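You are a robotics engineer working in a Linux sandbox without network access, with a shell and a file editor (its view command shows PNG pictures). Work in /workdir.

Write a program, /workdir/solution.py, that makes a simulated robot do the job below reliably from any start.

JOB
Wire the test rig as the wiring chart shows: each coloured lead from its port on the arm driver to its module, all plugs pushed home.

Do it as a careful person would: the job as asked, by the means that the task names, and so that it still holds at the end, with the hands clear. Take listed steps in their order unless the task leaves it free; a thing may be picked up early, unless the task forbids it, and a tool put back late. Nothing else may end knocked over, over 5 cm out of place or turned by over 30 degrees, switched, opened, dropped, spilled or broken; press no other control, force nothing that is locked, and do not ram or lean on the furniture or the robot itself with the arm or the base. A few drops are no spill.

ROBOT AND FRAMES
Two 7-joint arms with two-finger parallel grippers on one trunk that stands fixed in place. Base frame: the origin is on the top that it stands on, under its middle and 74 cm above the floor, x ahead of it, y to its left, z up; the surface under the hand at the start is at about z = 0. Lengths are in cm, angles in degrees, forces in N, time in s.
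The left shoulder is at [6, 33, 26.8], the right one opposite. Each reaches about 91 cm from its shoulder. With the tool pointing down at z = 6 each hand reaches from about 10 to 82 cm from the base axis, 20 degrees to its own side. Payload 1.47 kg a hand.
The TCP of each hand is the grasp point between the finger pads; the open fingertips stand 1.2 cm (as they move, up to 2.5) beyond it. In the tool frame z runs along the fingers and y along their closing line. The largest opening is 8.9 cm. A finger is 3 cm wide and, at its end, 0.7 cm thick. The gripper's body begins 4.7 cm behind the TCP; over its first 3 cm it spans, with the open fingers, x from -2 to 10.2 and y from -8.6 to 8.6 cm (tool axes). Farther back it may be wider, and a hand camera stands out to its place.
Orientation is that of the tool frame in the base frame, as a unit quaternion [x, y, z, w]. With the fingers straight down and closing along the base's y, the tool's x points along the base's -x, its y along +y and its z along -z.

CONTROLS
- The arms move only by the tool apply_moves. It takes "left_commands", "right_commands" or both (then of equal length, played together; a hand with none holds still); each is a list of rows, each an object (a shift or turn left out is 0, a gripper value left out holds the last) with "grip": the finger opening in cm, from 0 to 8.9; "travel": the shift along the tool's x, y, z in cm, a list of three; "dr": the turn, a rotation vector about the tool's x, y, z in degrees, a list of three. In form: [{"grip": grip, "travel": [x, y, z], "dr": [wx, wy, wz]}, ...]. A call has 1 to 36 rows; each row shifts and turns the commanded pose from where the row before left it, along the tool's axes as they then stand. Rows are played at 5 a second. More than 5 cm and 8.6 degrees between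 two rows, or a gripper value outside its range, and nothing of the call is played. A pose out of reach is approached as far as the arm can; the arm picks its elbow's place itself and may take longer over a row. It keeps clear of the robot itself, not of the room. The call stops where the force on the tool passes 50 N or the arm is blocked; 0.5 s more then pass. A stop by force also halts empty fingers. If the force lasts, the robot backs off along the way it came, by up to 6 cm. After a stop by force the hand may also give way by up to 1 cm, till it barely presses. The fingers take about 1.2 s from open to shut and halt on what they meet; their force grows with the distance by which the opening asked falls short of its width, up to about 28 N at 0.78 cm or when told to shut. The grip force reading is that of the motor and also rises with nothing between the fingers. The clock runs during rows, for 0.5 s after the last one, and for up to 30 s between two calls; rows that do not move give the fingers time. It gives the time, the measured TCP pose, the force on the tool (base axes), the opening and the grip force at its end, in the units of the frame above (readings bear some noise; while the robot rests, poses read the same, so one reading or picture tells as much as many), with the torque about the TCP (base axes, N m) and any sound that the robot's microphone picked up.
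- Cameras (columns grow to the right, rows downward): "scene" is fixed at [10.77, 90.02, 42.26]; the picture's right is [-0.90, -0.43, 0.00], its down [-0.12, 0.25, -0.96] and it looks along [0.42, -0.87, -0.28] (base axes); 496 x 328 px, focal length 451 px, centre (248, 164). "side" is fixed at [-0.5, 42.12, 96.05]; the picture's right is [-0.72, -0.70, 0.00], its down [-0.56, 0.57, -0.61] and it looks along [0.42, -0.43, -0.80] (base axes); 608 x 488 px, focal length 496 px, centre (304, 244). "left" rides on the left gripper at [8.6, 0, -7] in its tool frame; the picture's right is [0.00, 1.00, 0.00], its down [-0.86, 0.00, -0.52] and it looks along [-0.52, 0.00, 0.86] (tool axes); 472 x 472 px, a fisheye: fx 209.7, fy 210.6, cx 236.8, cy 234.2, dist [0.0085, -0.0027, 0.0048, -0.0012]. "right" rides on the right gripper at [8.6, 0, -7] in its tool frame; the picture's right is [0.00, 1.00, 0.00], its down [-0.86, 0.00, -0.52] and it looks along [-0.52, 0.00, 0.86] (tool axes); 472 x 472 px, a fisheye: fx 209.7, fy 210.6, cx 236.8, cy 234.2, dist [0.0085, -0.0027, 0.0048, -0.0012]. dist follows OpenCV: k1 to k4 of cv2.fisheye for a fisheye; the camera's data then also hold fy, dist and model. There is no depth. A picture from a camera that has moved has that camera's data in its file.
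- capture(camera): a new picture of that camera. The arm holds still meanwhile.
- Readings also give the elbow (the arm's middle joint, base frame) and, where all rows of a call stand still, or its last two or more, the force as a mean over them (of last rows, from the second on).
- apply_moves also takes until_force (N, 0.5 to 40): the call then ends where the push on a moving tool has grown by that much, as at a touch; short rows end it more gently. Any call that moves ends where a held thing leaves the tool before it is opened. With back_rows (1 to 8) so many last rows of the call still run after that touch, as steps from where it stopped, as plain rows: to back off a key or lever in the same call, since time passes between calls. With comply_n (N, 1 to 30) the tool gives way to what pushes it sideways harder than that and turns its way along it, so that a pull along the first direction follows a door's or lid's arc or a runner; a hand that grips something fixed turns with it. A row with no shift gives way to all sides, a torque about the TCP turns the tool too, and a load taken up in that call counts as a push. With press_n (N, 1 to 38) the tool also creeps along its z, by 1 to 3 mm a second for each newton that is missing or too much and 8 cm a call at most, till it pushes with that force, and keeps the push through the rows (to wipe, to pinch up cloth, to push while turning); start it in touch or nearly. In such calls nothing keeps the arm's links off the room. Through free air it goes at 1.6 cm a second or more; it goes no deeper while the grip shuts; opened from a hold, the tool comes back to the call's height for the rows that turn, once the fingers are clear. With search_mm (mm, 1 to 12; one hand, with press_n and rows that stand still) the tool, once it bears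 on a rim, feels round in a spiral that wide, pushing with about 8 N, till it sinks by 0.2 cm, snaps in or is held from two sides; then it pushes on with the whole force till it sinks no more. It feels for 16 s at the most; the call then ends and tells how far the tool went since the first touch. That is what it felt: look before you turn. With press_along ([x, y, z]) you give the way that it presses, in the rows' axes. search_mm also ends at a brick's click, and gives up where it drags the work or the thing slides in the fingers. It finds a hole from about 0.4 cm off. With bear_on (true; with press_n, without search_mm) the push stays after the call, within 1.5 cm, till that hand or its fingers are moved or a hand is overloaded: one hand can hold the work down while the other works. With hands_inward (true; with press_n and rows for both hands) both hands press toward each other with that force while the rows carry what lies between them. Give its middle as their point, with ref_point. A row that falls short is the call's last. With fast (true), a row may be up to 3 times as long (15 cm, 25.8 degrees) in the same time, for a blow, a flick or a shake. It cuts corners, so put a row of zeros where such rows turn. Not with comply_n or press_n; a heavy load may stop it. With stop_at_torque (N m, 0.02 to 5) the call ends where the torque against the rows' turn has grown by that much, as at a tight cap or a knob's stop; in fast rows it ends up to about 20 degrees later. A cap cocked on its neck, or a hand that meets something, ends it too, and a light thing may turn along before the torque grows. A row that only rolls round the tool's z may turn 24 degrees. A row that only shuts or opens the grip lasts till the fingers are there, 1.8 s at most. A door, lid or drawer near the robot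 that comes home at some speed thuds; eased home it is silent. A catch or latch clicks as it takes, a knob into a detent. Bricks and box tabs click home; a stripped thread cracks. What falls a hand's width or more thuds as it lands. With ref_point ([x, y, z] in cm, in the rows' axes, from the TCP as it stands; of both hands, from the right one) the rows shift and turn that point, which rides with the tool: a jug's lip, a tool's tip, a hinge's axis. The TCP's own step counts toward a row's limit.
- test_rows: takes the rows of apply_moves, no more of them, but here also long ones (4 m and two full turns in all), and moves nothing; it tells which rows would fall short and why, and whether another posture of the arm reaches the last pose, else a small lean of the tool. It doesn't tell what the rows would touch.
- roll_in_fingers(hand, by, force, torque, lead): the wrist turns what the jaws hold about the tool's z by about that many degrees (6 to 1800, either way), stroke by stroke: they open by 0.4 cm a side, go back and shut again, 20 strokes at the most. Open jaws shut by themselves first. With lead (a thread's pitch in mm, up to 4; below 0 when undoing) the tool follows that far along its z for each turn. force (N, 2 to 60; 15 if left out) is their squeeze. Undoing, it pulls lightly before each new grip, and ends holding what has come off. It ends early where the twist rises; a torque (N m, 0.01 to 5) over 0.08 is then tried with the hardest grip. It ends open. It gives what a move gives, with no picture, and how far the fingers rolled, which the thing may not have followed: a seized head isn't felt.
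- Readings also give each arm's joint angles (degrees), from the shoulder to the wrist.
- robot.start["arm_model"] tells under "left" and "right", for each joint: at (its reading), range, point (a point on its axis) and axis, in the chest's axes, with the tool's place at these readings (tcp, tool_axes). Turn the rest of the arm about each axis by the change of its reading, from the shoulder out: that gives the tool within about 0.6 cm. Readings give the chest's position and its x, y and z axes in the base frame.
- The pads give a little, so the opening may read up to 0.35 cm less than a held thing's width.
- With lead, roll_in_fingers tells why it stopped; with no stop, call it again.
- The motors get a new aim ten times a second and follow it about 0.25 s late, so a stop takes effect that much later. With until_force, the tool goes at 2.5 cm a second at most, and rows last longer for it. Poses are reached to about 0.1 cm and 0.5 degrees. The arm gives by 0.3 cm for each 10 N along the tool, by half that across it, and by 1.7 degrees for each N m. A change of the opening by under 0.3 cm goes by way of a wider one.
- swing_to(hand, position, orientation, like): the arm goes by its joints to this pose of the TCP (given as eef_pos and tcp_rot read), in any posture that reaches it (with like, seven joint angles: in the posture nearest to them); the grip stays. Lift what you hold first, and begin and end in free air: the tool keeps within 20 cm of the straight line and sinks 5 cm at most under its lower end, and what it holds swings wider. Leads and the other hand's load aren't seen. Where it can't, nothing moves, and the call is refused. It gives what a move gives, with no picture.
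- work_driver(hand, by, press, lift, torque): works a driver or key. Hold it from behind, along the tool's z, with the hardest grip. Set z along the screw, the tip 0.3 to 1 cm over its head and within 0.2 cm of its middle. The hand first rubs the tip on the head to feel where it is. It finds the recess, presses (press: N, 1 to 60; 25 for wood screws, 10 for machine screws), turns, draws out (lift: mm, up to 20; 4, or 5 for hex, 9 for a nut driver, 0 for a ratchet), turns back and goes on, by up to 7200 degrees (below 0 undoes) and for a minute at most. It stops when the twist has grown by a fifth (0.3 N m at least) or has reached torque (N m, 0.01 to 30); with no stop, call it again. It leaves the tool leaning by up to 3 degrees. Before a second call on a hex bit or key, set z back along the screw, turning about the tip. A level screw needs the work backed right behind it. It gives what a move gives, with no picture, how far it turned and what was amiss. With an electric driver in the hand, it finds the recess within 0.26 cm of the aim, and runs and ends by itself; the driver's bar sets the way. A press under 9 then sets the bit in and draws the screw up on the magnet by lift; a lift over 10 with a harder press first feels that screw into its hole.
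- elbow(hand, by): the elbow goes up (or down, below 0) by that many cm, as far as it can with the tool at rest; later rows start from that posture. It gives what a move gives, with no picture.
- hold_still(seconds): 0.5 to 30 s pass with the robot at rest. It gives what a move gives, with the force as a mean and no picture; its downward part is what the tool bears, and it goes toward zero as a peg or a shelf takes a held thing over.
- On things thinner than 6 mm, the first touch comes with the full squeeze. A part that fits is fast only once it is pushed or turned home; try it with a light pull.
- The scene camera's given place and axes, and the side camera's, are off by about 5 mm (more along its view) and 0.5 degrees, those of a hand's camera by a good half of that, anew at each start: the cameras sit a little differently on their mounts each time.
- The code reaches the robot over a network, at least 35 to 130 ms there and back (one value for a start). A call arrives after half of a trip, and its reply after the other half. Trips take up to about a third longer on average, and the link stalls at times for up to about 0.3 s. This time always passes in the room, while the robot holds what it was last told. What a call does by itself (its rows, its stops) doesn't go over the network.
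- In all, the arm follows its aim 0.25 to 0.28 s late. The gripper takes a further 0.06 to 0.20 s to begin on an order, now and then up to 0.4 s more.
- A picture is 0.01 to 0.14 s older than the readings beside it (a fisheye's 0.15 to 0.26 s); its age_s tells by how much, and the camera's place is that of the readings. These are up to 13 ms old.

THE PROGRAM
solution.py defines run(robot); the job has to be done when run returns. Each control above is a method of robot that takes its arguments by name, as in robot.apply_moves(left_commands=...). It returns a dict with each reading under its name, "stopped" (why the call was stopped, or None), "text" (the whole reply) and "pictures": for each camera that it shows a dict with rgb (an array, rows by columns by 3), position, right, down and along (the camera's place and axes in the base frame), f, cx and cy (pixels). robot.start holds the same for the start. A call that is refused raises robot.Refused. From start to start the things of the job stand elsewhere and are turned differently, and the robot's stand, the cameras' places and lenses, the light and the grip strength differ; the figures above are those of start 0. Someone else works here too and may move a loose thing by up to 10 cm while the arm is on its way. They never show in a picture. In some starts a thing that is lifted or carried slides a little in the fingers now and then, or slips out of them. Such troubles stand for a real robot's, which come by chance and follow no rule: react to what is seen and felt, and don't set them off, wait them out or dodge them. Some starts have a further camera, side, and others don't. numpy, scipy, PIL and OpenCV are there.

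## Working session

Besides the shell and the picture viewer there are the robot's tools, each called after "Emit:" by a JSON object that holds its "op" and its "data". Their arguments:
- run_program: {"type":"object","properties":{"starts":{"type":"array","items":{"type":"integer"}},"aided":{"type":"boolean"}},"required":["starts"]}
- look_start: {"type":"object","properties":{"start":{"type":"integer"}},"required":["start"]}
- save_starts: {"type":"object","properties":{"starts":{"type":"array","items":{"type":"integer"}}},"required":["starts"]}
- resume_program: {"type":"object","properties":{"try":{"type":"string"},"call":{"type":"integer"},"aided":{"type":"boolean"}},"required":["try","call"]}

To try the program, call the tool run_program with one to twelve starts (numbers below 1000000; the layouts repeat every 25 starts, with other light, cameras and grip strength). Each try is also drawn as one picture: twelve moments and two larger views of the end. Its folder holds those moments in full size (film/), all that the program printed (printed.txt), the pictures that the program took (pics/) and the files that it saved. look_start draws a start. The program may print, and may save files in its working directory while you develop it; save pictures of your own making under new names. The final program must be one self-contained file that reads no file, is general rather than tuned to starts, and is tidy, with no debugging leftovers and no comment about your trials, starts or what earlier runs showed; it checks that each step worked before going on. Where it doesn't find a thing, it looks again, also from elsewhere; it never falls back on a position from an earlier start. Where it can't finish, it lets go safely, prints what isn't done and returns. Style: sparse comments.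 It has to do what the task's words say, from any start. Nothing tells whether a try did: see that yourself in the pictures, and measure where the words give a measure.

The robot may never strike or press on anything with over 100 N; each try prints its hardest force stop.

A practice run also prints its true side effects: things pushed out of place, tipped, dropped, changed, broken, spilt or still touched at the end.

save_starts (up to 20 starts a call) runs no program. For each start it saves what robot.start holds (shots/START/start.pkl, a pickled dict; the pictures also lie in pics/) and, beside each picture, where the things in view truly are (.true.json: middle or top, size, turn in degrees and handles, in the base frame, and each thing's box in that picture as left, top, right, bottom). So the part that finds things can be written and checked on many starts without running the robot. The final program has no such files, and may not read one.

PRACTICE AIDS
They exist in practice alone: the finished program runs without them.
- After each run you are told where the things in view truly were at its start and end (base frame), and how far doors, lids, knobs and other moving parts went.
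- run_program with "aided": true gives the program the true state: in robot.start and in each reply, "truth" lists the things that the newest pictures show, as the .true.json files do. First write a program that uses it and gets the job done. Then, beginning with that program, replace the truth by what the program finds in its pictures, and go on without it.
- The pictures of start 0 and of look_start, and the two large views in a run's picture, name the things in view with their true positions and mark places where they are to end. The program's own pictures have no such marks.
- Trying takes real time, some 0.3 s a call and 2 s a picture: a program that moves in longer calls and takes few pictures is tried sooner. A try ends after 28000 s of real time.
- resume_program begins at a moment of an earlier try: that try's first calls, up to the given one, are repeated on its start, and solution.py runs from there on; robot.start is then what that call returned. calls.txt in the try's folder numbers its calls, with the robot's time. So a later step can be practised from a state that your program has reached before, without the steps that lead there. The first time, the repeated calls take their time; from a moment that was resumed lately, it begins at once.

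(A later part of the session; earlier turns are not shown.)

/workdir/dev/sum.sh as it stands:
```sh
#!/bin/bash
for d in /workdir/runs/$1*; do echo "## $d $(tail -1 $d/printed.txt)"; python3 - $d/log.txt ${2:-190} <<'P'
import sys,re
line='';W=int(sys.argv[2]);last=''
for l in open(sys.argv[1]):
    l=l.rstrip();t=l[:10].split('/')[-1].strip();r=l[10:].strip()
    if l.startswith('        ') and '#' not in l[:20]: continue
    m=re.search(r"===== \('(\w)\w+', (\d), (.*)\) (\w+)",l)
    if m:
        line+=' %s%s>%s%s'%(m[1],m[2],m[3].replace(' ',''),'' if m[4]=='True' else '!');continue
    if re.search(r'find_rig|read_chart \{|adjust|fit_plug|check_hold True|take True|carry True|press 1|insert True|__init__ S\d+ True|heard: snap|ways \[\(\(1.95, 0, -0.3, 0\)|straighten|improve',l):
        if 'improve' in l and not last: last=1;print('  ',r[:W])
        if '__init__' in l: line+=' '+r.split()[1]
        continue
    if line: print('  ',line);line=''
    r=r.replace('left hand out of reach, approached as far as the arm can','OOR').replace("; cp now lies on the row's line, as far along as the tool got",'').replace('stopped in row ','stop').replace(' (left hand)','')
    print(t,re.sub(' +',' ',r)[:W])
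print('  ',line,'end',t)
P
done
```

Emit:
{"op": "run_program", "data": {"starts": [301,304,305,306,307,310]}}

```text
start 301: the program ran to its end; ended at 468 s after 286 calls; force stops 0; side effects: none; picture: runs/021_start301/film.png
truly, at the start (base frame, cm): yellow lead middle [23.1, -2.0, 0.3]; yellow plug middle [33.2, 4.9, 0.8], turned -73.0 degrees; yellow plug middle [35.3, -2.1, 0.8], turned -73.0 degrees; red lead middle [20.7, -9.8, 0.5]; red plug middle [32.2, -12.8, 0.8], turned -127.0 degrees; red plug middle [28.9, -19.3, 0.8], turned -121.0 degrees; green lead middle [27.2, 26.3, 0.3]; green plug middle [39.2, 28.5, 0.8], turned -97.0 degrees; green plug middle [38.3, 21.3, 0.8], turned -97.0 degrees; blue lead middle [22.9, 12.0, 0.3]; blue plug middle [34.4, 16.1, 0.8], turned -87.0 degrees; blue plug middle [34.8, 8.9, 0.8], turned -87.0 degrees; folded red t-shirt middle [24.0, 53.8, 3.1], turned -89.0 degrees; rubber pad middle [30.0, -30.8, 1.4], turned -90.0 degrees; folded red t-shirt middle [24.3, 54.2, 1.0], turned -91.0 degrees; thumb nut middle [21.7, -30.8, 1.5], turned -90.0 degrees
truly, at the end (base frame, cm): yellow lead middle [30.8, 2.8, 2.0]; yellow plug middle [40.9, 13.9, 4.0], turned -90.0 degrees; yellow plug middle [40.9, -8.5, 4.0], turned -90.0 degrees; red lead middle [31.5, 20.2, 3.7]; red plug middle [40.9, 9.3, 4.1], turned -90.0 degrees; red plug middle [40.9, 31.5, 4.1], turned -90.0 degrees; green lead middle [31.7, -6.3, 3.4]; green plug middle [41.0, -17.5, 4.0], turned -90.0 degrees; green plug middle [40.9, 4.7, 4.1], turned -90.0 degrees; blue lead middle [30.8, 11.1, 2.0]; blue plug middle [40.9, 22.5, 4.1], turned -90.0 degrees; blue plug middle [40.9, 0.1, 4.1], turned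 -90.0 degrees; relay middle [30.0, -44.0, 2.4], turned -90.0 degrees; vacuum pump middle [30.0, -37.8, 3.8], turned -90.0 degrees; clamp plate middle [38.0, -37.0, 2.3], turned -90.0 degrees; leaflet middle [55.9, -62.0, 15.4], turned -90.0 degrees
All leads are plugged in as the chart shows.

start 304: the program ran to its end; ended at 529 s after 312 calls; force stops 0; side effects: none; picture: runs/021_start304/film.png
truly, at the start (base frame, cm): yellow lead middle [28.7, -1.9, 0.3]; yellow plug middle [38.6, 5.4, 0.8], turned -71.0 degrees; yellow plug middle [40.8, -1.5, 0.8], turned -71.0 degrees; red lead middle [22.0, -6.6, 0.4]; red plug middle [34.0, -8.8, 0.8], turned -116.0 degrees; red plug middle [30.7, -15.3, 0.8], turned -119.0 degrees; green lead middle [23.6, 32.9, 0.3]; green plug middle [35.8, 32.8, 0.8], turned -108.0 degrees; green plug middle [33.6, 26.0, 0.8], turned -108.0 degrees; blue lead middle [29.2, 20.5, 0.3]; blue plug middle [41.4, 19.2, 0.8], turned -113.0 degrees; blue plug middle [38.6, 12.5, 0.8], turned -113.0 degrees; folded red t-shirt middle [29.0, 53.8, 3.1], turned -89.0 degrees; rubber pad middle [35.0, -30.8, 1.4], turned -90.0 degrees; thumb nut middle [26.7, -30.8, 1.5], turned -90.0 degrees; folded red t-shirt middle [29.3, 54.2, 1.0], turned -91.0 degrees
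truly, at the end (base frame, cm): yellow lead middle [35.8, 2.7, 1.9]; yellow plug middle [45.9, 13.9, 4.1], turned -90.0 degrees; yellow plug middle [45.9, -8.5, 4.1], turned -90.0 degrees; red lead middle [35.7, 20.3, 2.1]; red plug middle [45.9, 31.5, 4.1], turned -90.0 degrees; red plug middle [46.0, 9.3, 4.0], turned -90.0 degrees; green lead middle [36.6, -6.2, 3.6]; green plug middle [45.9, -17.5, 4.1], turned -90.0 degrees; green plug middle [45.9, 4.7, 4.1], turned -90.0 degrees; blue lead middle [35.7, 11.4, 2.0]; blue plug middle [45.9, 22.5, 4.1], turned -90.0 degrees; blue plug middle [46.0, 0.1, 4.0], turned -91.0 degrees; relay middle [35.0, -44.0, 2.4], turned -90.0 degrees; vacuum pump middle [35.0, -37.8, 3.8], turned -90.0 degrees; clamp plate middle [43.0, -37.0, 2.3], turned -90.0 degrees; thumb nut middle [26.7, -43.2, 1.5], turned -90.0 degrees
All leads are plugged in as the chart shows.

start 305: the program ran to its end; ended at 798 s after 475 calls; force stops 0; side effects: none; picture: runs/021_start305/film.png
truly, at the start (base frame, cm): yellow lead middle [23.9, -0.9, 0.3]; yellow plug middle [36.0, 0.3, 0.8], turned -101.0 degrees; yellow plug middle [34.6, -6.7, 0.8], turned -102.0 degrees; red lead middle [27.1, -17.2, 0.3]; red plug middle [39.0, -14.4, 0.8], turned -94.0 degrees; red plug middle [38.5, -21.6, 0.8], turned -94.0 degrees; green lead middle [19.2, 17.1, 0.3]; green plug middle [30.8, 20.9, 0.8], turned -89.0 degrees; green plug middle [30.9, 13.7, 0.8], turned -89.0 degrees; blue lead middle [26.3, 11.5, 0.4]; blue plug middle [38.0, 13.2, 0.8], turned -97.0 degrees; blue plug middle [37.1, 6.1, 0.8], turned -97.0 degrees; rubber pad middle [30.0, -30.8, 1.4], turned -90.0 degrees; folded red t-shirt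 middle [24.0, 53.8, 3.1], turned -89.0 degrees; clamp plate middle [38.0, -37.0, 2.3], turned -90.0 degrees; thumb nut middle [21.7, -30.8, 1.5], turned -90.0 degrees
truly, at the end (base frame, cm): yellow lead middle [31.5, 0.1, 2.1]; yellow plug middle [40.9, 13.8, 4.0], turned -88.0 degrees; yellow plug middle [40.9, -8.5, 4.0], turned -90.0 degrees; red lead middle [32.4, 16.9, 2.6]; red plug middle [40.9, 31.4, 4.0], turned -88.0 degrees; red plug middle [40.9, 9.2, 4.0], turned -88.0 degrees; green lead middle [31.6, -3.8, 2.6]; green plug middle [41.0, -17.4, 4.0], turned -92.0 degrees; green plug middle [40.9, 4.8, 4.1], turned -91.0 degrees; blue lead middle [30.9, 10.6, 1.7]; blue plug middle [40.9, 22.4, 4.0], turned -88.0 degrees; blue plug middle [40.9, 0.1, 4.0], turned -91.0 degrees; relay middle [30.0, -44.0, 2.4], turned -90.0 degrees; vacuum pump middle [30.0, -37.8, 3.8], turned -90.0 degrees; clamp plate middle [38.0, -37.0, 2.3], turned -90.0 degrees; large parts board middle [29.5, -37.0, 1.0], turned -90.0 degrees
All leads are plugged in as the chart shows.

start 306: the program ran to its end; ended at 545 s after 323 calls; force stops 0; side effects: none; picture: runs/021_start306/film.png
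truly, at the start (base frame, cm): yellow lead middle [32.7, 0.3, 0.3]; yellow plug middle [44.9, 0.7, 0.8], turned -106.0 degrees; yellow plug middle [42.9, -6.3, 0.8], turned -106.0 degrees; red lead middle [18.9, 0.8, 0.4]; red plug middle [31.1, 0.5, 0.8], turned -108.0 degrees; red plug middle [28.7, -6.3, 0.8], turned -109.0 degrees; green lead middle [29.3, 27.2, 0.3]; green plug middle [41.4, 28.8, 0.8], turned -100.0 degrees; green plug middle [40.2, 21.7, 0.8], turned -100.0 degrees; blue lead middle [28.2, 13.5, 0.3]; blue plug middle [40.1, 16.0, 0.8], turned -95.0 degrees; blue plug middle [39.5, 8.9, 0.8], turned -95.0 degrees; folded red t-shirt middle [29.0, 53.8, 3.1], turned -89.0 degrees
truly, at the end (base frame, cm): yellow lead middle [35.6, 2.7, 2.0]; yellow plug middle [45.9, 13.8, 4.0], turned -87.0 degrees; yellow plug middle [45.9, -8.4, 4.0], turned -93.0 degrees; red lead middle [35.7, 20.4, 2.0]; red plug middle [46.0, 31.5, 4.0], turned -90.0 degrees; red plug middle [45.9, 9.3, 4.1], turned -90.0 degrees; green lead middle [36.6, -6.2, 3.6]; green plug middle [45.9, -17.5, 4.1], turned -90.0 degrees; green plug middle [45.9, 4.7, 4.1], turned -90.0 degrees; blue lead middle [35.9, 10.5, 1.8]; blue plug middle [45.9, 22.4, 4.0], turned -88.0 degrees; blue plug middle [46.0, 0.1, 4.0], turned -90.0 degrees; relay middle [35.0, -44.0, 2.4], turned -90.0 degrees; vacuum pump middle [35.0, -37.8, 3.8], turned -90.0 degrees; clamp plate middle [43.0, -37.0, 2.3], turned -90.0 degrees; thumb nut middle [26.7, -43.2, 1.5], turned -90.0 degrees
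All leads are plugged in as the chart shows.

start 307: the program ran to its end; ended at 497 s after 304 calls; force stops 0; side effects: none; picture: runs/021_start307/film.png
truly, at the start (base frame, cm): yellow lead middle [31.1, 9.6, 0.3]; yellow plug middle [43.0, 6.8, 0.8], turned -121.0 degrees; yellow plug middle [39.4, 0.6, 0.8], turned -121.0 degrees; red lead middle [33.5, -15.6, 0.3]; red plug middle [44.6, -10.6, 0.8], turned -83.0 degrees; red plug middle [45.5, -17.7, 0.8], turned -83.0 degrees; green lead middle [27.6, 41.9, 0.3]; green plug middle [39.3, 38.6, 0.8], turned -123.0 degrees; green plug middle [35.4, 32.6, 0.8], turned -123.0 degrees; blue lead middle [33.0, 21.8, 0.3]; blue plug middle [45.2, 20.7, 0.8], turned -112.0 degrees; blue plug middle [42.6, 14.0, 0.8], turned -112.0 degrees; rubber pad middle [35.0, -25.8, 1.4], turned -90.0 degrees; folded red t-shirt middle [29.0, 58.8, 3.1], turned -89.0 degrees; thumb nut middle [26.7, -25.8, 1.5], turned -90.0 degrees; folded red t-shirt middle [29.3, 59.2, 1.0], turned -91.0 degrees
truly, at the end (base frame, cm): yellow lead middle [35.8, 7.8, 2.0]; yellow plug middle [45.9, 18.9, 4.1], turned -90.0 degrees; yellow plug middle [46.0, -3.5, 4.0], turned -90.0 degrees; red lead middle [35.7, 25.3, 2.2]; red plug middle [45.9, 36.5, 4.1], turned -90.0 degrees; red plug middle [46.0, 14.3, 4.0], turned -90.0 degrees; green lead middle [36.6, -1.2, 3.5]; green plug middle [46.0, -12.5, 4.1], turned -90.0 degrees; green plug middle [45.9, 9.7, 4.1], turned -90.0 degrees; blue lead middle [35.7, 16.4, 2.0]; blue plug middle [46.0, 27.5, 4.0], turned -90.0 degrees; blue plug middle [45.9, 5.1, 4.1], turned -90.0 degrees; relay middle [35.0, -39.0, 2.4], turned -90.0 degrees;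 vacuum pump middle [35.0, -32.8, 3.8], turned -90.0 degrees; thumb nut middle [26.7, -38.2, 1.5], turned -90.0 degrees; pump chassis middle [31.0, -57.0, 4.1], turned -90.0 degrees
All leads are plugged in as the chart shows.

start 310: the program ran to its end; ended at 630 s after 392 calls; force stops 0; side effects: none; picture: runs/021_start310/film.png
truly, at the start (base frame, cm): yellow lead middle [21.3, -7.5, 0.4]; yellow plug middle [30.0, 1.1, 0.8], turned -64.0 degrees; yellow plug middle [33.2, -5.4, 0.8], turned -64.0 degrees; red lead middle [13.0, -13.4, 0.3]; red plug middle [23.8, -7.5, 0.8], turned -79.0 degrees; red plug middle [25.2, -14.6, 0.8], turned -79.0 degrees; green lead middle [25.3, 30.4, 0.3]; green plug middle [37.5, 30.9, 0.8], turned -105.0 degrees; green plug middle [35.7, 23.9, 0.8], turned -105.0 degrees; blue lead middle [27.3, 17.0, 0.3]; blue plug middle [39.4, 18.9, 0.8], turned -98.0 degrees; blue plug middle [38.4, 11.8, 0.8], turned -98.0 degrees; rubber pad middle [30.0, -30.8, 1.4], turned -90.0 degrees; clamp plate middle [38.0, -37.0, 2.3], turned -90.0 degrees; folded red t-shirt middle [24.0, 53.8, 3.1], turned -89.0 degrees; vacuum pump middle [30.0, -37.8, 3.8], turned -90.0 degrees
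truly, at the end (base frame, cm): yellow lead middle [30.8, 3.1, 1.9]; yellow plug middle [41.0, 13.9, 4.0], turned -90.0 degrees; yellow plug middle [41.0, -8.5, 4.0], turned -90.0 degrees; red lead middle [30.7, 20.3, 2.2]; red plug middle [40.9, 31.5, 4.1], turned -90.0 degrees; red plug middle [40.9, 9.3, 4.1], turned -90.0 degrees; green lead middle [31.6, -6.3, 3.4]; green plug middle [41.0, -17.5, 4.0], turned -90.0 degrees; green plug middle [40.9, 4.7, 4.1], turned -90.0 degrees; blue lead middle [30.7, 11.1, 1.9]; blue plug middle [40.9, 22.4, 4.0], turned -87.0 degrees; blue plug middle [40.9, 0.1, 4.0], turned -91.0 degrees; relay middle [30.0, -44.0, 2.4], turned -90.0 degrees; vacuum pump middle [30.0, -37.8, 3.8], turned -90.0 degrees; clamp plate middle [38.0, -37.0, 2.3], turned -90.0 degrees; large parts board middle [29.5, -37.0, 1.0], turned -90.0 degrees
All leads are plugged in as the chart shows.
```

```bash
cd /workdir; dev/sum.sh 021 170 | grep -v "OOR: row 1\|stop2: FORCE" | head -100
```

```text
## /workdir/runs/021_start301 All leads are plugged in as the chart shows.
   improve 19.3 (1.5) r1>(-19.5,-15.5) y0>2 y1>6 g1>4 g0>7 b0>5 b1>1 r1>3 r0>0
    S0 r1>(-19.5,-15.5) S1 y0>2 S2 y1>6 S3 g1>4 S4
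247.7 ways [((2.4, 15, -0.22, 0), 7), ((2.9, 15, -0.22, 0), 7)]
    g0>7 S5 b0>5 S6 b1>1 S7 r1>3 S8 r0>0 S9 end bl
## /workdir/runs/021_start304 All leads are plugged in as the chart shows.
   improve 16.8 (1.8) r0>(-19.5,7) b1>1 y1>6 b0>5 y0>2 r1>3 g1>4 g0>7 r0>0
    S0 r0>(-19.5,7) S1 b1>1
172.2 __init__ S2 False
    S3 y1>6
233.5 __init__ S4 False
    S5 b0>5 S6 y0>2 S7 r1>3 S8 g1>4 S9 g0>7 S10 r0>0 S11 end bl
## /workdir/runs/021_start305 All leads are plugged in as the chart shows.
   improve 20.4 (1.0) y1>6 b1>5 g1>(-19.5,-11) g0>(-19.5,2.5) b0>1 y0>2 g0>4 r0>3 r1>0 g1>7
    S0 y1>6 S1 y0>(-9,-11) S2 b1>5 S3 b0>1 S4
    g1>(-5,7) S5 y0>2 S6
    r0>(-19.5,11) S7 r1>(-19.5,-15.5) S8 r1>3 S9
480.9 grip -> 1.67 at (-20.61 10.62 3.12 y68 p-0.3)
487.0 insert False hand (-4.54 24.55 5.98 y0 p3.9) [ 41 -14 -43 162 -22 26 -162] w=1.64 plug (-2.74 24.55 3.90 y0 p0.1)
490.4 # left ["stop6: FORCE"] (-6.88 24.53 3.08 y0 p3.9) [ 40. -10. -44. 167. -23. 18. -161.] [0.7, -0.9, 1.8] 1.64
    r0>0! S10
514.2 ways [((2.4, 15, -0.22, 0), 0), ((2.9, 15, -0.22, 0), 0)]
    r0>0 S11 g1>4 S12 g0>(-5,11) S13 g0>(-9,7) S14 g0>7 S15
759.3 press 0 hand (-2.39 2.12 6.23 y3 p-0.9) [ 43 7 -8 139 2 35 -143] w=1.61 plug (0.05 2.27 3.97 y3 p-0.9)
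762.8 push_home True hand (-2.35 2.01 12.32 y3 p-0.9) [ 42 -1 -8 137 1 45 -143] w=2.41
771.4 press 0 hand (-2.24 6.72 6.15 y3 p-1.1) [ 39 4 -9 144 2 34 -149] w=1.60 plug (0.03 6.84 4.01 y3 p-1.1)
775.5 push_home True hand (-2.28 6.74 12.15 y3 p-1.0) [ 38 -5 -9 141 0 44 -148] w=2.42
    S16 end bl
## /workdir/runs/021_start306 All leads are plugged in as the chart shows.
   improve 16.9 (1.8) r1>(-19.5,15.5) b0>1 y0>6 y1>2 b1>5 r0>3 g1>4 g0>7 r1>0
    S0 r1>(-19.5,15.5) S1 b0>1 S2 y0>6 S3 y1>2 S4 b1>5 S5 r0>3 S6 g1>4 S7 g0>7 S8
488.1 press 0 hand (-2.33 -15.43 6.10 y-4 p-0.9) [ 51 31 -5 103 4 47 -140] w=1.62 plug (0.05 -15.58 3.97 y-4 p-0.9)
491.4 push_home True hand (-2.32 -15.34 12.03 y-4 p-0.9) [ 50 26 -4 101 3 54 -140] w=2.39
    r1>0 S9 end bl
## /workdir/runs/021_start307 All leads are plugged in as the chart shows.
   improve 21.0 (1.0) y1>6 r0>(-19.5,7) b1>1 y0>2 b0>5 r1>3 g1>4 g0>7 r0>0
    S0 y1>6 S1 r0>(-19.5,7) S2
167.0 ways [((2.4, 15, -0.22, 0), 1), ((2.9, 15, -0.22, 0), 1)]
    b1>1 S3 y0>2 S4 b0>5 S5 r1>3 S6 g1>4 S7 g0>7 S8 r0>0 S9 end bl
## /workdir/runs/021_start310 All leads are plugged in as the chart shows.
   improve 19.7 (1.0) y0>6 b0>1 b1>5 y1>2 r0>(-19.5,-24.5) r1>3 g1>4 g0>7 r0>0
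    S0 y0>6 S1 b1>5 S2 b0>1 S3
234.7 insert False hand (-4.11 6.81 5.91 y0 p-0.2) [ 25 1 6 148 0 31 -149] w=1.61 plug (-2.47 6.83 3.71 y0 p-0.1)
    y1>2! S4 y1>2 S5
317.3 # left ["stop3: FORCE"] (-16.62 -7.13 3.63 y23 p0.0) [ 63. 7. -4. 146. 1. 27. -98.] [-0.4, -0.8, 1.2] 2.35
319.0 take False hand (-16.71 -6.99 9.45 y23 p-0.0) [ 63 -3 -4 145 0 38 -98] w=2.40
    r1>(-19.5,11)! S6
333.2 ways [((0.5, 0, -0.3, 0), (-19.5, 11)), ((-0.6, 0, -0.3, 0), (-19.5, 11))]
350.8 # left ['heard: pop'] (-19.88 10.62 10.63 y50 p-0.1) [ 37. -42. 7. 173. 6. 49. -92.] [-0.5, -0.6, -0.7] 1.6
    r1>(-19.5,11) S7 y0>6 S8
439.2 press 0 hand (-2.19 6.84 6.26 y-0 p-1.1) [ 35 4 -6 144 1 34 -152] w=1.61 plug (0.13 6.84 3.93 y-0 p-0.9)
442.6 push_home True hand (-2.15 6.77 12.20 y0 p-1.3) [ 35 -4 -6 141 0 45 -151] w=2.40
    r0>3 S9 g1>4 S10 g0>7 S11
582.0 ways [((2.4, 15, 0.15, 0), 0), ((1.95, 0, -0.3, 0), 0)]
    r1>0 S12 end bl
```

View /workdir/runs/021_start305/film.png

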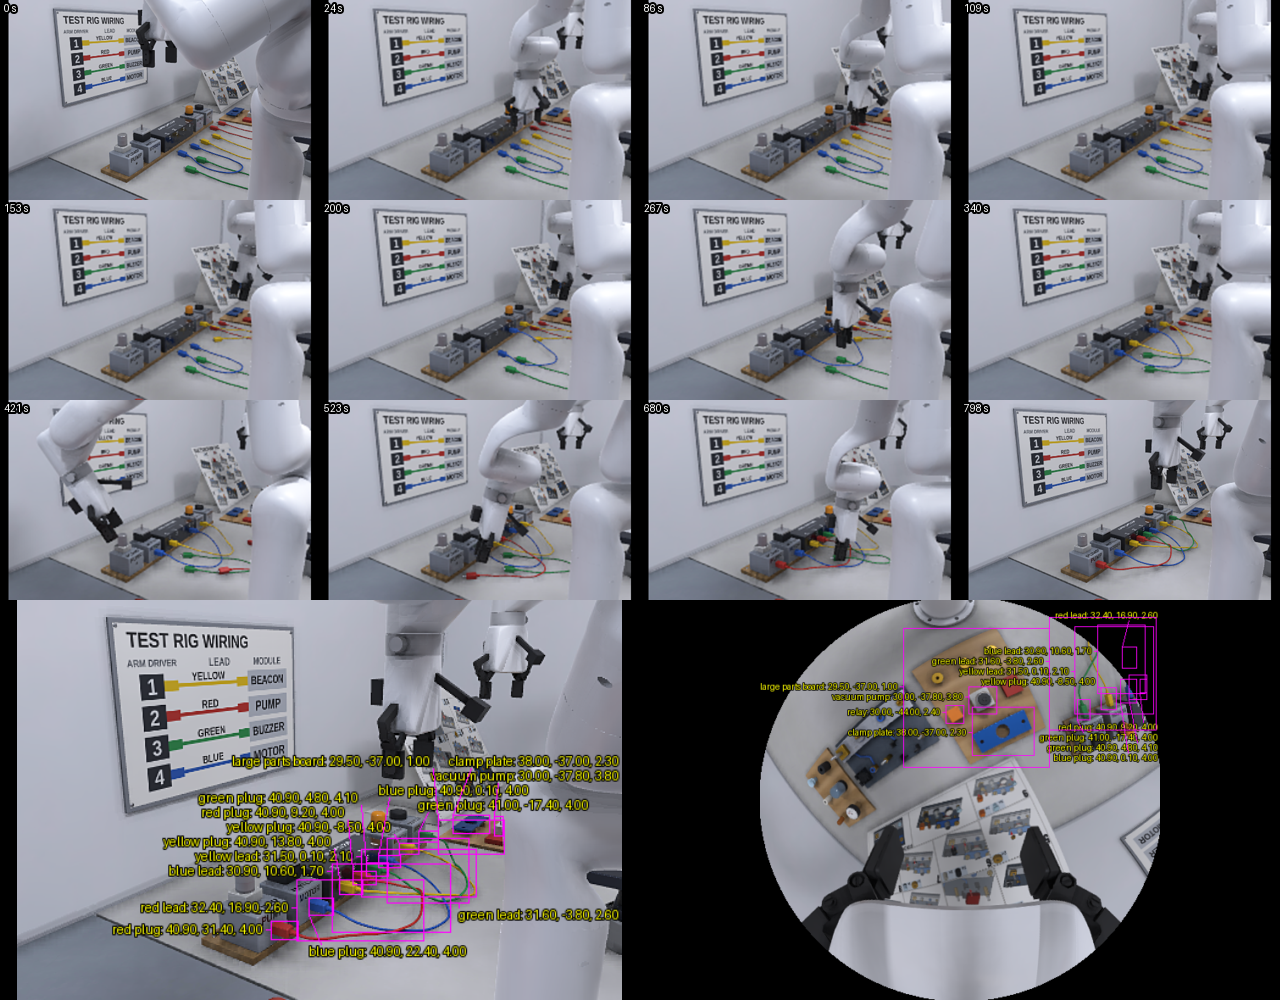

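```bash
cd /workdir && ls && wc -l src/* && cat mk.sh && ls runs | tail -20
```

```text
dev
mk.sh
pics
runs
shots
solution.py
src
src_old
src_old2
src_old3
src_old4
start0
v
  173 src/a_core.py
   86 src/b_rig.py
   68 src/b_zchart.py
   91 src/c_plug.py
  189 src/d_bench.py
  127 src/e_hand.py
   87 src/f_grasp.py
  214 src/g_plan.py
  382 src/h_job.py
 1417 total
#!/bin/bash
cd /workdir
if [ "$1" = final ]; then cat src/[a-y]_*.py > solution.py; else cat src/[a-y]_*.py dev/hook.py > solution.py; fi
python3 -c "NOLOG=1;exec(open('solution.py').read())" && wc -l solution.py
014_start113
014_start122
015_start3
016_start203
016_start209
016_start215
016_start218
017_start218
018_start218
019_start302
019_start318
019_start320
019_start323
020_start320
021_start301
021_start304
021_start305
021_start306
021_start307
021_start310
```

```bash
cd /workdir && cat src/a_core.py src/b_rig.py src/b_zchart.py
```

```text
"""Wire the test rig: read the chart, then put each lead's plugs into their sockets."""
import itertools
from collections import Counter, defaultdict
from contextlib import suppress
from functools import cached_property, lru_cache
from math import comb, dist

import cv2
import numpy as np
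from scipy import ndimage as ndi
from scipy.optimize import least_squares
from scipy.sparse import csr_matrix
from scipy.sparse.csgraph import dijkstra
from scipy.spatial.distance import cdist
from scipy.spatial.transform import Rotation as Rot

# Rig frame: origin on the table under the middle of the driver's face, x into the face, y to the left.
SOCKETS = np.array([24.5, 15.5, 6.9, 2.3, -2.3, -6.9, -15.5, -24.5])
PORTS, MODULES = (2, 3, 4, 5), (0, 1, 6, 7)
SOCKET_Z, BOX_TOP, RIG_HALF = 4.0, 7.0, 29.0

# Plug frame: origin in the middle of the body's front face, x along the pin.
BODY, HALF, TAIL, PIN, WIRE = 3.0, 0.8, 4.1, 0.9, 0.2
LENGTH, KNOTS = 38., 61  # the wire between the plugs, and how many points stand for it
HUES = {'red': 0, 'yellow': 50, 'green': 140, 'blue': 220}
UP = np.array([0., 0., 1.])


def wrap(a):
    return (a + 180) % 360 - 180


def turn(yaw, pitch=0., roll=0.):
    """Heading, nose-up pitch and roll as a matrix."""
    y, p, r = np.radians([yaw, -pitch, roll])
    cy, sy, cp, sp, cr, sr = np.cos(y), np.sin(y), np.cos(p), np.sin(p), np.cos(r), np.sin(r)
    return np.array([[cy * cp, cy * sp * sr - sy * cr, cy * sp * cr + sy * sr],
                     [sy * cp, sy * sp * sr + cy * cr, sy * sp * cr - cy * sr],
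                     [-sp, cp * sr, cp * cr]])


class Frame:
    def __init__(self, origin=(0, 0, 0), axes=np.eye(3)):
        self.o, self.A = np.array(origin, float), np.array(axes, float)

    def out(self, p):
        return np.asarray(p, float) @ self.A.T + self.o

    def into(self, p):
        return (np.asarray(p, float) - self.o) @ self.A

    def __mul__(self, other):
        return Frame(self.out(other.o), self.A @ other.A)

    def __add__(self, shift):
        return Frame(self.o + shift, self.A)

    def inv(self):
        return Frame(self.into([0, 0, 0]), self.A.T)

    @property
    def yaw(self):
        return np.degrees(np.arctan2(self.A[1, 0], self.A[0, 0]))

    @property
    def pitch(self):
        return np.degrees(np.arcsin(np.clip(self.A[2, 0], -1, 1)))


def posed(x, y, z, yaw=0., pitch=0.):
    return Frame([x, y, z], turn(yaw, pitch))


def flat(x, y, yaw, z=0.):
    return posed(x, y, z, yaw)


def grid(xs, ys, z):
    x, y = np.meshgrid(xs, ys, indexing='ij')
    return np.stack([x, y, np.full(x.shape, float(z))], -1)


def peak(m):
    """Row, column (to a fraction of a cell) and height of a map's highest point."""
    i, j = np.unravel_index(np.argmax(m), m.shape)

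    def shift(v):
        return 0.5 * (v[0] - v[2]) / min(v[0] - 2 * v[1] + v[2], -1e-9) if len(v) == 3 else 0.
    return i + shift(m[max(i - 1, 0):i + 2, j]), j + shift(m[i, max(j - 1, 0):j + 2]), float(m[i, j])


class View:
    """A hand camera's picture; mount is that camera's error on its mount, shared by all its views."""

    def __init__(self, picture, mount, opening, ground):
        self.rgb = np.ascontiguousarray(picture['rgb'], np.uint8)
        self.gray = cv2.cvtColor(self.rgb, cv2.COLOR_RGB2GRAY).astype(np.float32)
        self.given = ground.inv() * Frame(picture['position'], np.array([picture[k] for k in ('right', 'down', 'along')]).T)
        self.f = np.array([picture['f'], picture.get('fy', picture['f'])])
        self.c = np.array([picture['cx'], picture['cy']])
        self.k = np.array(picture['dist'])
        self.mount, self.opening = mount, opening

    def pose(self, mount=None):
        e = self.mount if mount is None else mount
        return self.given * Frame(e[:3], Rot.from_rotvec(e[3:], degrees=True).as_matrix())

    def stretch(self, angle):
        t, k = angle * angle, self.k
        return 1 + t * (k[0] + t * (k[1] + t * (k[2] + t * k[3])))

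    def pixel(self, p, pose=None):
        q = (pose or self.pose()).into(p)
        r = np.hypot(q[..., 0], q[..., 1]) + 1e-9
        angle = np.minimum(np.arctan2(r, q[..., 2]), 1.5)
        return q[..., :2] * (angle * self.stretch(angle) / r)[..., None] * self.f + self.c

    def ray(self, uv):
        m = (np.asarray(uv, float) - self.c) / self.f
        d = np.hypot(m[..., 0], m[..., 1]) + 1e-9
        angle = d
        for _ in range(5):
            angle = d / self.stretch(angle)
        return np.concatenate([m * (np.sin(angle) / d)[..., None], np.cos(angle)[..., None]], -1) @ self.pose().A.T

    def on_level(self, uv, z):
        o, d = self.pose().o, self.ray(uv)
        return o + d * ((z - o[2]) / np.minimum(d[..., 2], -1e-3))[..., None]

    def sample(self, p, image=None, how=cv2.INTER_LINEAR):
        image = self.gray if image is None else image
        uv = np.resize(self.pixel(p).astype(np.float32), (p.size // 3000 + 1, 1000, 2))
        values = cv2.remap(image, uv, None, how).reshape(-1, *image.shape[2:])
        return values[:p.size // 3].reshape(*p.shape[:-1], *image.shape[2:])

    @cached_property
    def clear(self):
        """Pixels inside the lens's circle that the hand's own parts don't hide."""
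        h, w = self.gray.shape
        mask = cv2.circle(np.zeros((h, w), np.uint8), (w // 2, h // 2), w // 2 - 5, 1, -1)
        camera = Frame([-8.6, 0, 7], [[0, 0.856, 0.517], [1, 0, 0], [0, 0.517, -0.856]])
        gap, tip = self.opening / 2 - 0.4, 1.7 if self.opening > 8 else 2.9
        parts = [((-1.9, 1.9), (gap, gap + 1.6), (-tip, 3)), ((-1.9, 1.9), (gap, gap + 2.6), (2.2 - tip, 3)),
                 ((-2.3, 2.3), (gap, gap + 4), (3.6 - tip, 4.5)), ((-2.3, 2.3), (0, 9), (5 - tip, 5)),
                 ((-2.5, 2.5), (0, 9), (3.9, 9))]
        for part, side in itertools.product(parts, (1, -1)):
            corners = np.array(list(itertools.product(*[np.linspace(*p, 4) for p in part]))) * [1, side, 1]
            cv2.fillConvexPoly(mask, cv2.convexHull(self.pixel(corners, camera).round().astype(np.int32)), 0)
        mask[int(self.pixel([-2.5, 0, 3.9], camera)[1]):] = 0
        return mask

    def shows(self, p):
        u, v = np.moveaxis(np.clip(self.pixel(p).round().astype(int), 0, len(self.clear) - 1), -1, 0)
        return self.clear[v, u] > 0

    @cached_property
    def colours(self):
        """For each lead's colour, the share of each pixel that it covers."""
        rgb = self.rgb.astype(np.float32)
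        lit = rgb[(self.clear > 0) & (self.gray > np.median(self.gray[self.clear > 0]))]
        white = np.median(lit, 0)
        rgb = rgb / white
        hue, saturation, _ = cv2.split(cv2.cvtColor(rgb, cv2.COLOR_RGB2HSV))
        chroma = rgb.max(-1) - rgb.min(-1)
        thin = cv2.morphologyEx(chroma, cv2.MORPH_TOPHAT, np.ones((6, 6), np.uint8))
        vivid = (saturation > 0.28) & (chroma > 0.13) | (thin > np.maximum(0.06, 0.6 * chroma))
        shares = {}
        for name, wanted in HUES.items():
            core = (vivid & (abs(wrap(hue - wanted)) < (12 if name == 'yellow' else 25))).astype(np.uint8)
            near = cv2.dilate(core, np.ones((3, 3), np.uint8)) * (abs(wrap(hue - wanted)) < 45)
            level = cv2.dilate(chroma * core, np.ones((5, 5), np.uint8))
            shares[name] = (near * np.clip((chroma / np.maximum(level, 0.1) - 0.5) * 2 + 0.5, 0, 1)).astype(np.float32)
        return shares


def detail(image, res, blur):
    image = np.log(image + 25)
    return cv2.GaussianBlur(image, (0, 0), blur / res) - cv2.GaussianBlur(image, (0, 0), 1 / res)


def driver_pattern(res):
    """The driver's lid from above, rows along the rig's x and columns along its y, with a margin."""
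    fine = 0.025
    xs, ys = np.arange(0, 8.6, fine), np.arange(-11.6, 11.6, fine)
    lid = np.full((len(xs), len(ys)), 120, np.uint8)
    lid[np.ix_(xs < 7.2, abs(ys) < 9.7)] = 40
    words = [('ARM DRIVER', 5.5, 0, 1.25, 10.8)] + [(str(n + 1), 1.15, SOCKETS[s], 1.35, 0.95) for n, s in enumerate(PORTS)]
    for text, x, y, high, wide in words:
        ink = cv2.putText(np.zeros((90, 600), np.uint8), text, (10, 70), cv2.FONT_HERSHEY_SIMPLEX, 2, 220, 7)
        u, v, w, h = cv2.boundingRect(ink)
        ink = cv2.resize(ink[v:v + h, u:u + w], (round(wide / fine), round(high / fine)))[::-1, ::-1]
        i, j = round((x - high / 2) / fine), round((y - wide / 2 - ys[0]) / fine)
        spot = lid[i:i + ink.shape[0], j:j + ink.shape[1]]
        np.maximum(spot, ink, out=spot)
    lid = detail(lid.astype(np.float32), fine, 0.3)
    step = round(res / fine)
    return np.ascontiguousarray(lid[::step, ::step]), ys[0]


def find_rig(view):
    """Rough pose of the rig from the driver's lid, and the quality of the match."""
    def match(around, yaws, res, reach_x, reach_y):
        pattern, y0 = driver_pattern(res)
        xs, ys = np.arange(-reach_x, reach_x + 8.6, res), np.arange(y0 - reach_y, reach_y - y0, res)
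        found = []
        for yaw in yaws:
            frame = around * flat(0, 0, yaw)
            top = detail(view.sample(frame.out(grid(xs, ys, BOX_TOP))), res, 0.25)
            i, j, score = peak(cv2.matchTemplate(top, pattern, cv2.TM_CCOEFF_NORMED))
            found.append((frame * flat(i * res - reach_x, j * res - reach_y, 0), score))
        return max(found, key=lambda f: f[1])

    eye = view.pose().o
    rough, _ = match(flat(eye[0] + 15, eye[1], 0), np.arange(-36, 37, 3), 0.3, 24, 33)
    return match(rough, np.arange(-3, 3.1, 0.5), 0.1, 1, 1)


def socket_at(s, out=0.):
    return np.array([-out, SOCKETS[s], SOCKET_Z])


def face_patch(view, rig, middle, wide, high, res):
    """The rig's face around a point as seen from straight ahead."""
    u, v = np.meshgrid(np.arange(-wide, wide + res / 2, res), np.arange(-high, high + res / 2, res))
    return view.sample(rig.out(middle + np.stack([0 * u, -u, -v], -1)), how=cv2.INTER_CUBIC)


def spot_socket(view, rig, s, reach):
    """Pixel of an empty socket near where it should be: a bright rim on the driver, a dark dot on a module."""
    res = 0.04
    eye = rig.into(view.pose().o) - socket_at(s)
    if abs(eye[1]) > -1.3 * eye[0] or not view.shows(rig.out(socket_at(s))):
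        return None
    r = np.hypot(*np.meshgrid(*[np.arange(-0.64, 0.65, res)] * 2))
    pattern = np.exp(-((r - 0.36) / 0.09) ** 2) if s in PORTS else 1 / (1 + np.exp((0.31 - r) / 0.04))
    patch = face_patch(view, rig, socket_at(s), reach + 0.64, reach + 0.64, res)
    scores = cv2.matchTemplate(patch, pattern.astype(np.float32), cv2.TM_CCOEFF_NORMED)
    i, j, score = peak(scores)
    off = (np.array([j, i]) - (len(scores) - 1) / 2) * res
    if score < (0.6 if s in PORTS else 0.82) or abs(off).max() > reach - res:
        return None
    return view.pixel(rig.out(socket_at(s) - [0, *off]))


def adjust(rig, views, mount, reach):
    """Fit the rig's pose and the camera's mount error (in place) to the sockets seen; also counts those that agree."""
    seen = [(view, socket_at(s), uv) for view in views for s in range(len(SOCKETS))
            if (uv := spot_socket(view, rig, s, reach)) is not None]
    if len(seen) < 4:
        return rig, 0

    def misses(x):
        return np.array([view.pixel(flat(*x[:3]).out(p), view.pose(x[3:])) - uv for view, p, uv in seen])

    x = np.r_[rig.o[:2], rig.yaw, mount]
    for scale in (2, 0.3):
        x = least_squares(lambda x: np.r_[misses(x).ravel(), x[3:] * 0.4], x, loss='cauchy', f_scale=scale).x
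    mount[:] = x[3:]
    return flat(*x[:3]), (np.hypot(*misses(x).T) < 0.7).sum()


def word(patch):
    """Dark lettering cut out of a patch and brought to one size, with its ratio of width to height."""
    ink = np.clip(1 - patch / np.median(patch), 0, 1)
    ink /= max(np.percentile(ink, 97), 0.05)
    rows = ndi.gaussian_filter1d(ink.mean(1), 1)
    bands, _ = ndi.label(rows > 0.4 * rows[len(rows) // 3:-len(rows) // 3].max())
    middle = bands[len(rows) // 3:-len(rows) // 3]
    ink = ink[bands == np.bincount(middle, middle > 0).argmax()]
    columns = np.flatnonzero(ink.mean(0) > 0.22)
    if len(ink) < 5 or len(columns) < 10:
        return None
    ink = ink[:, columns[0]:columns[-1] + 1]
    picture = cv2.GaussianBlur(cv2.resize(ink, (96, 16), interpolation=cv2.INTER_AREA), (0, 0), 1.6, sigmaY=0.8)
    picture -= picture.mean()
    return picture / np.linalg.norm(picture), ink.shape[1] / len(ink)


def module_name(views, s):
    """The name on a module's front, from the view that shows it best."""
    middle = socket_at(s) + [0, 0, 1.7]
    corners = middle + [[0, y, z] for y in np.linspace(-3, 3, 7) for z in (-0.7, 0.7)]

    def size(view):
        return view.shows(corners).all() * cv2.contourArea(cv2.convexHull(view.pixel(corners).astype(np.float32)))
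    best = max(views, key=size)
    return word(face_patch(best, Frame(), middle, 2.96, 0.92, 0.04)) if size(best) > 150 else None


def chart_rows(view):
    """The chart's rows from the top down: the lead's colour and the module's name at the end of its bar."""
    res = 0.08
    u, v = np.meshgrid(np.arange(34, -34, -res), np.arange(50, 6, -res))
    wall = np.stack([np.full(u.shape, 30.), u, v], -1)
    shown = view.shows(wall)
    bars = []
    for colour in HUES:
        painted = (view.sample(wall, view.colours[colour]) > 0.5) & shown
        count, _, stats, middles = cv2.connectedComponentsWithStats(painted.astype(np.uint8))
        bars.append([(middles[n, 1], stats[n, 0] + stats[n, 2], colour) for n in range(1, count)
                     if stats[n, 2] > max(15, 1.5 * stats[n, 3])][:12])

    def askew(rows):
        gaps = np.diff([r[0] for r in rows])
        return (np.ptp(gaps) + np.ptp([r[1] for r in rows]) + 1) / max(gaps.mean(), 1e-6)
    charts = [rows for rows in map(sorted, itertools.product(*bars)) if askew(rows) < 0.5]
    if not charts:
        return None
    rows = min(charts, key=lambda rows: rows[0][1] * -1 / (rows[-1][0] - rows[0][0]) + askew(rows))
    gap = (rows[-1][0] - rows[0][0]) / 3
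    gray, found = view.sample(wall, how=cv2.INTER_CUBIC), []
    for row, end, colour in rows:
        box = np.s_[max(round(row - 0.33 * gap), 0):round(row + 0.33 * gap) + 1, round(end + 0.08 * gap):round(end + 2.5 * gap)]
        found.append((colour, word(gray[box]) if gray[box].size and shown[box].mean() > 0.97 else None))
    return found


def read_chart(view, views):
    """Each colour's port and module socket, or None where the reading isn't sure."""
    rows, names = chart_rows(view), [module_name(views, s) for s in MODULES]
    if rows is None or any(w is None for w in names + [w for _, w in rows]):
        return None
    alike = np.array([[(a[0] * b[0]).sum() - 0.5 * abs(np.log(a[1] / b[1])) for b in names] for _, a in rows])
    second, best = sorted((alike[range(4), p].sum(), p) for p in itertools.permutations(range(4)))[-2:]
    if best[0] - second[0] < 0.2 or alike[range(4), best[1]].min() < 0.3:
        return None
    return {colour: (port, MODULES[m]) for (colour, _), port, m in zip(rows, PORTS, best[1])}
```

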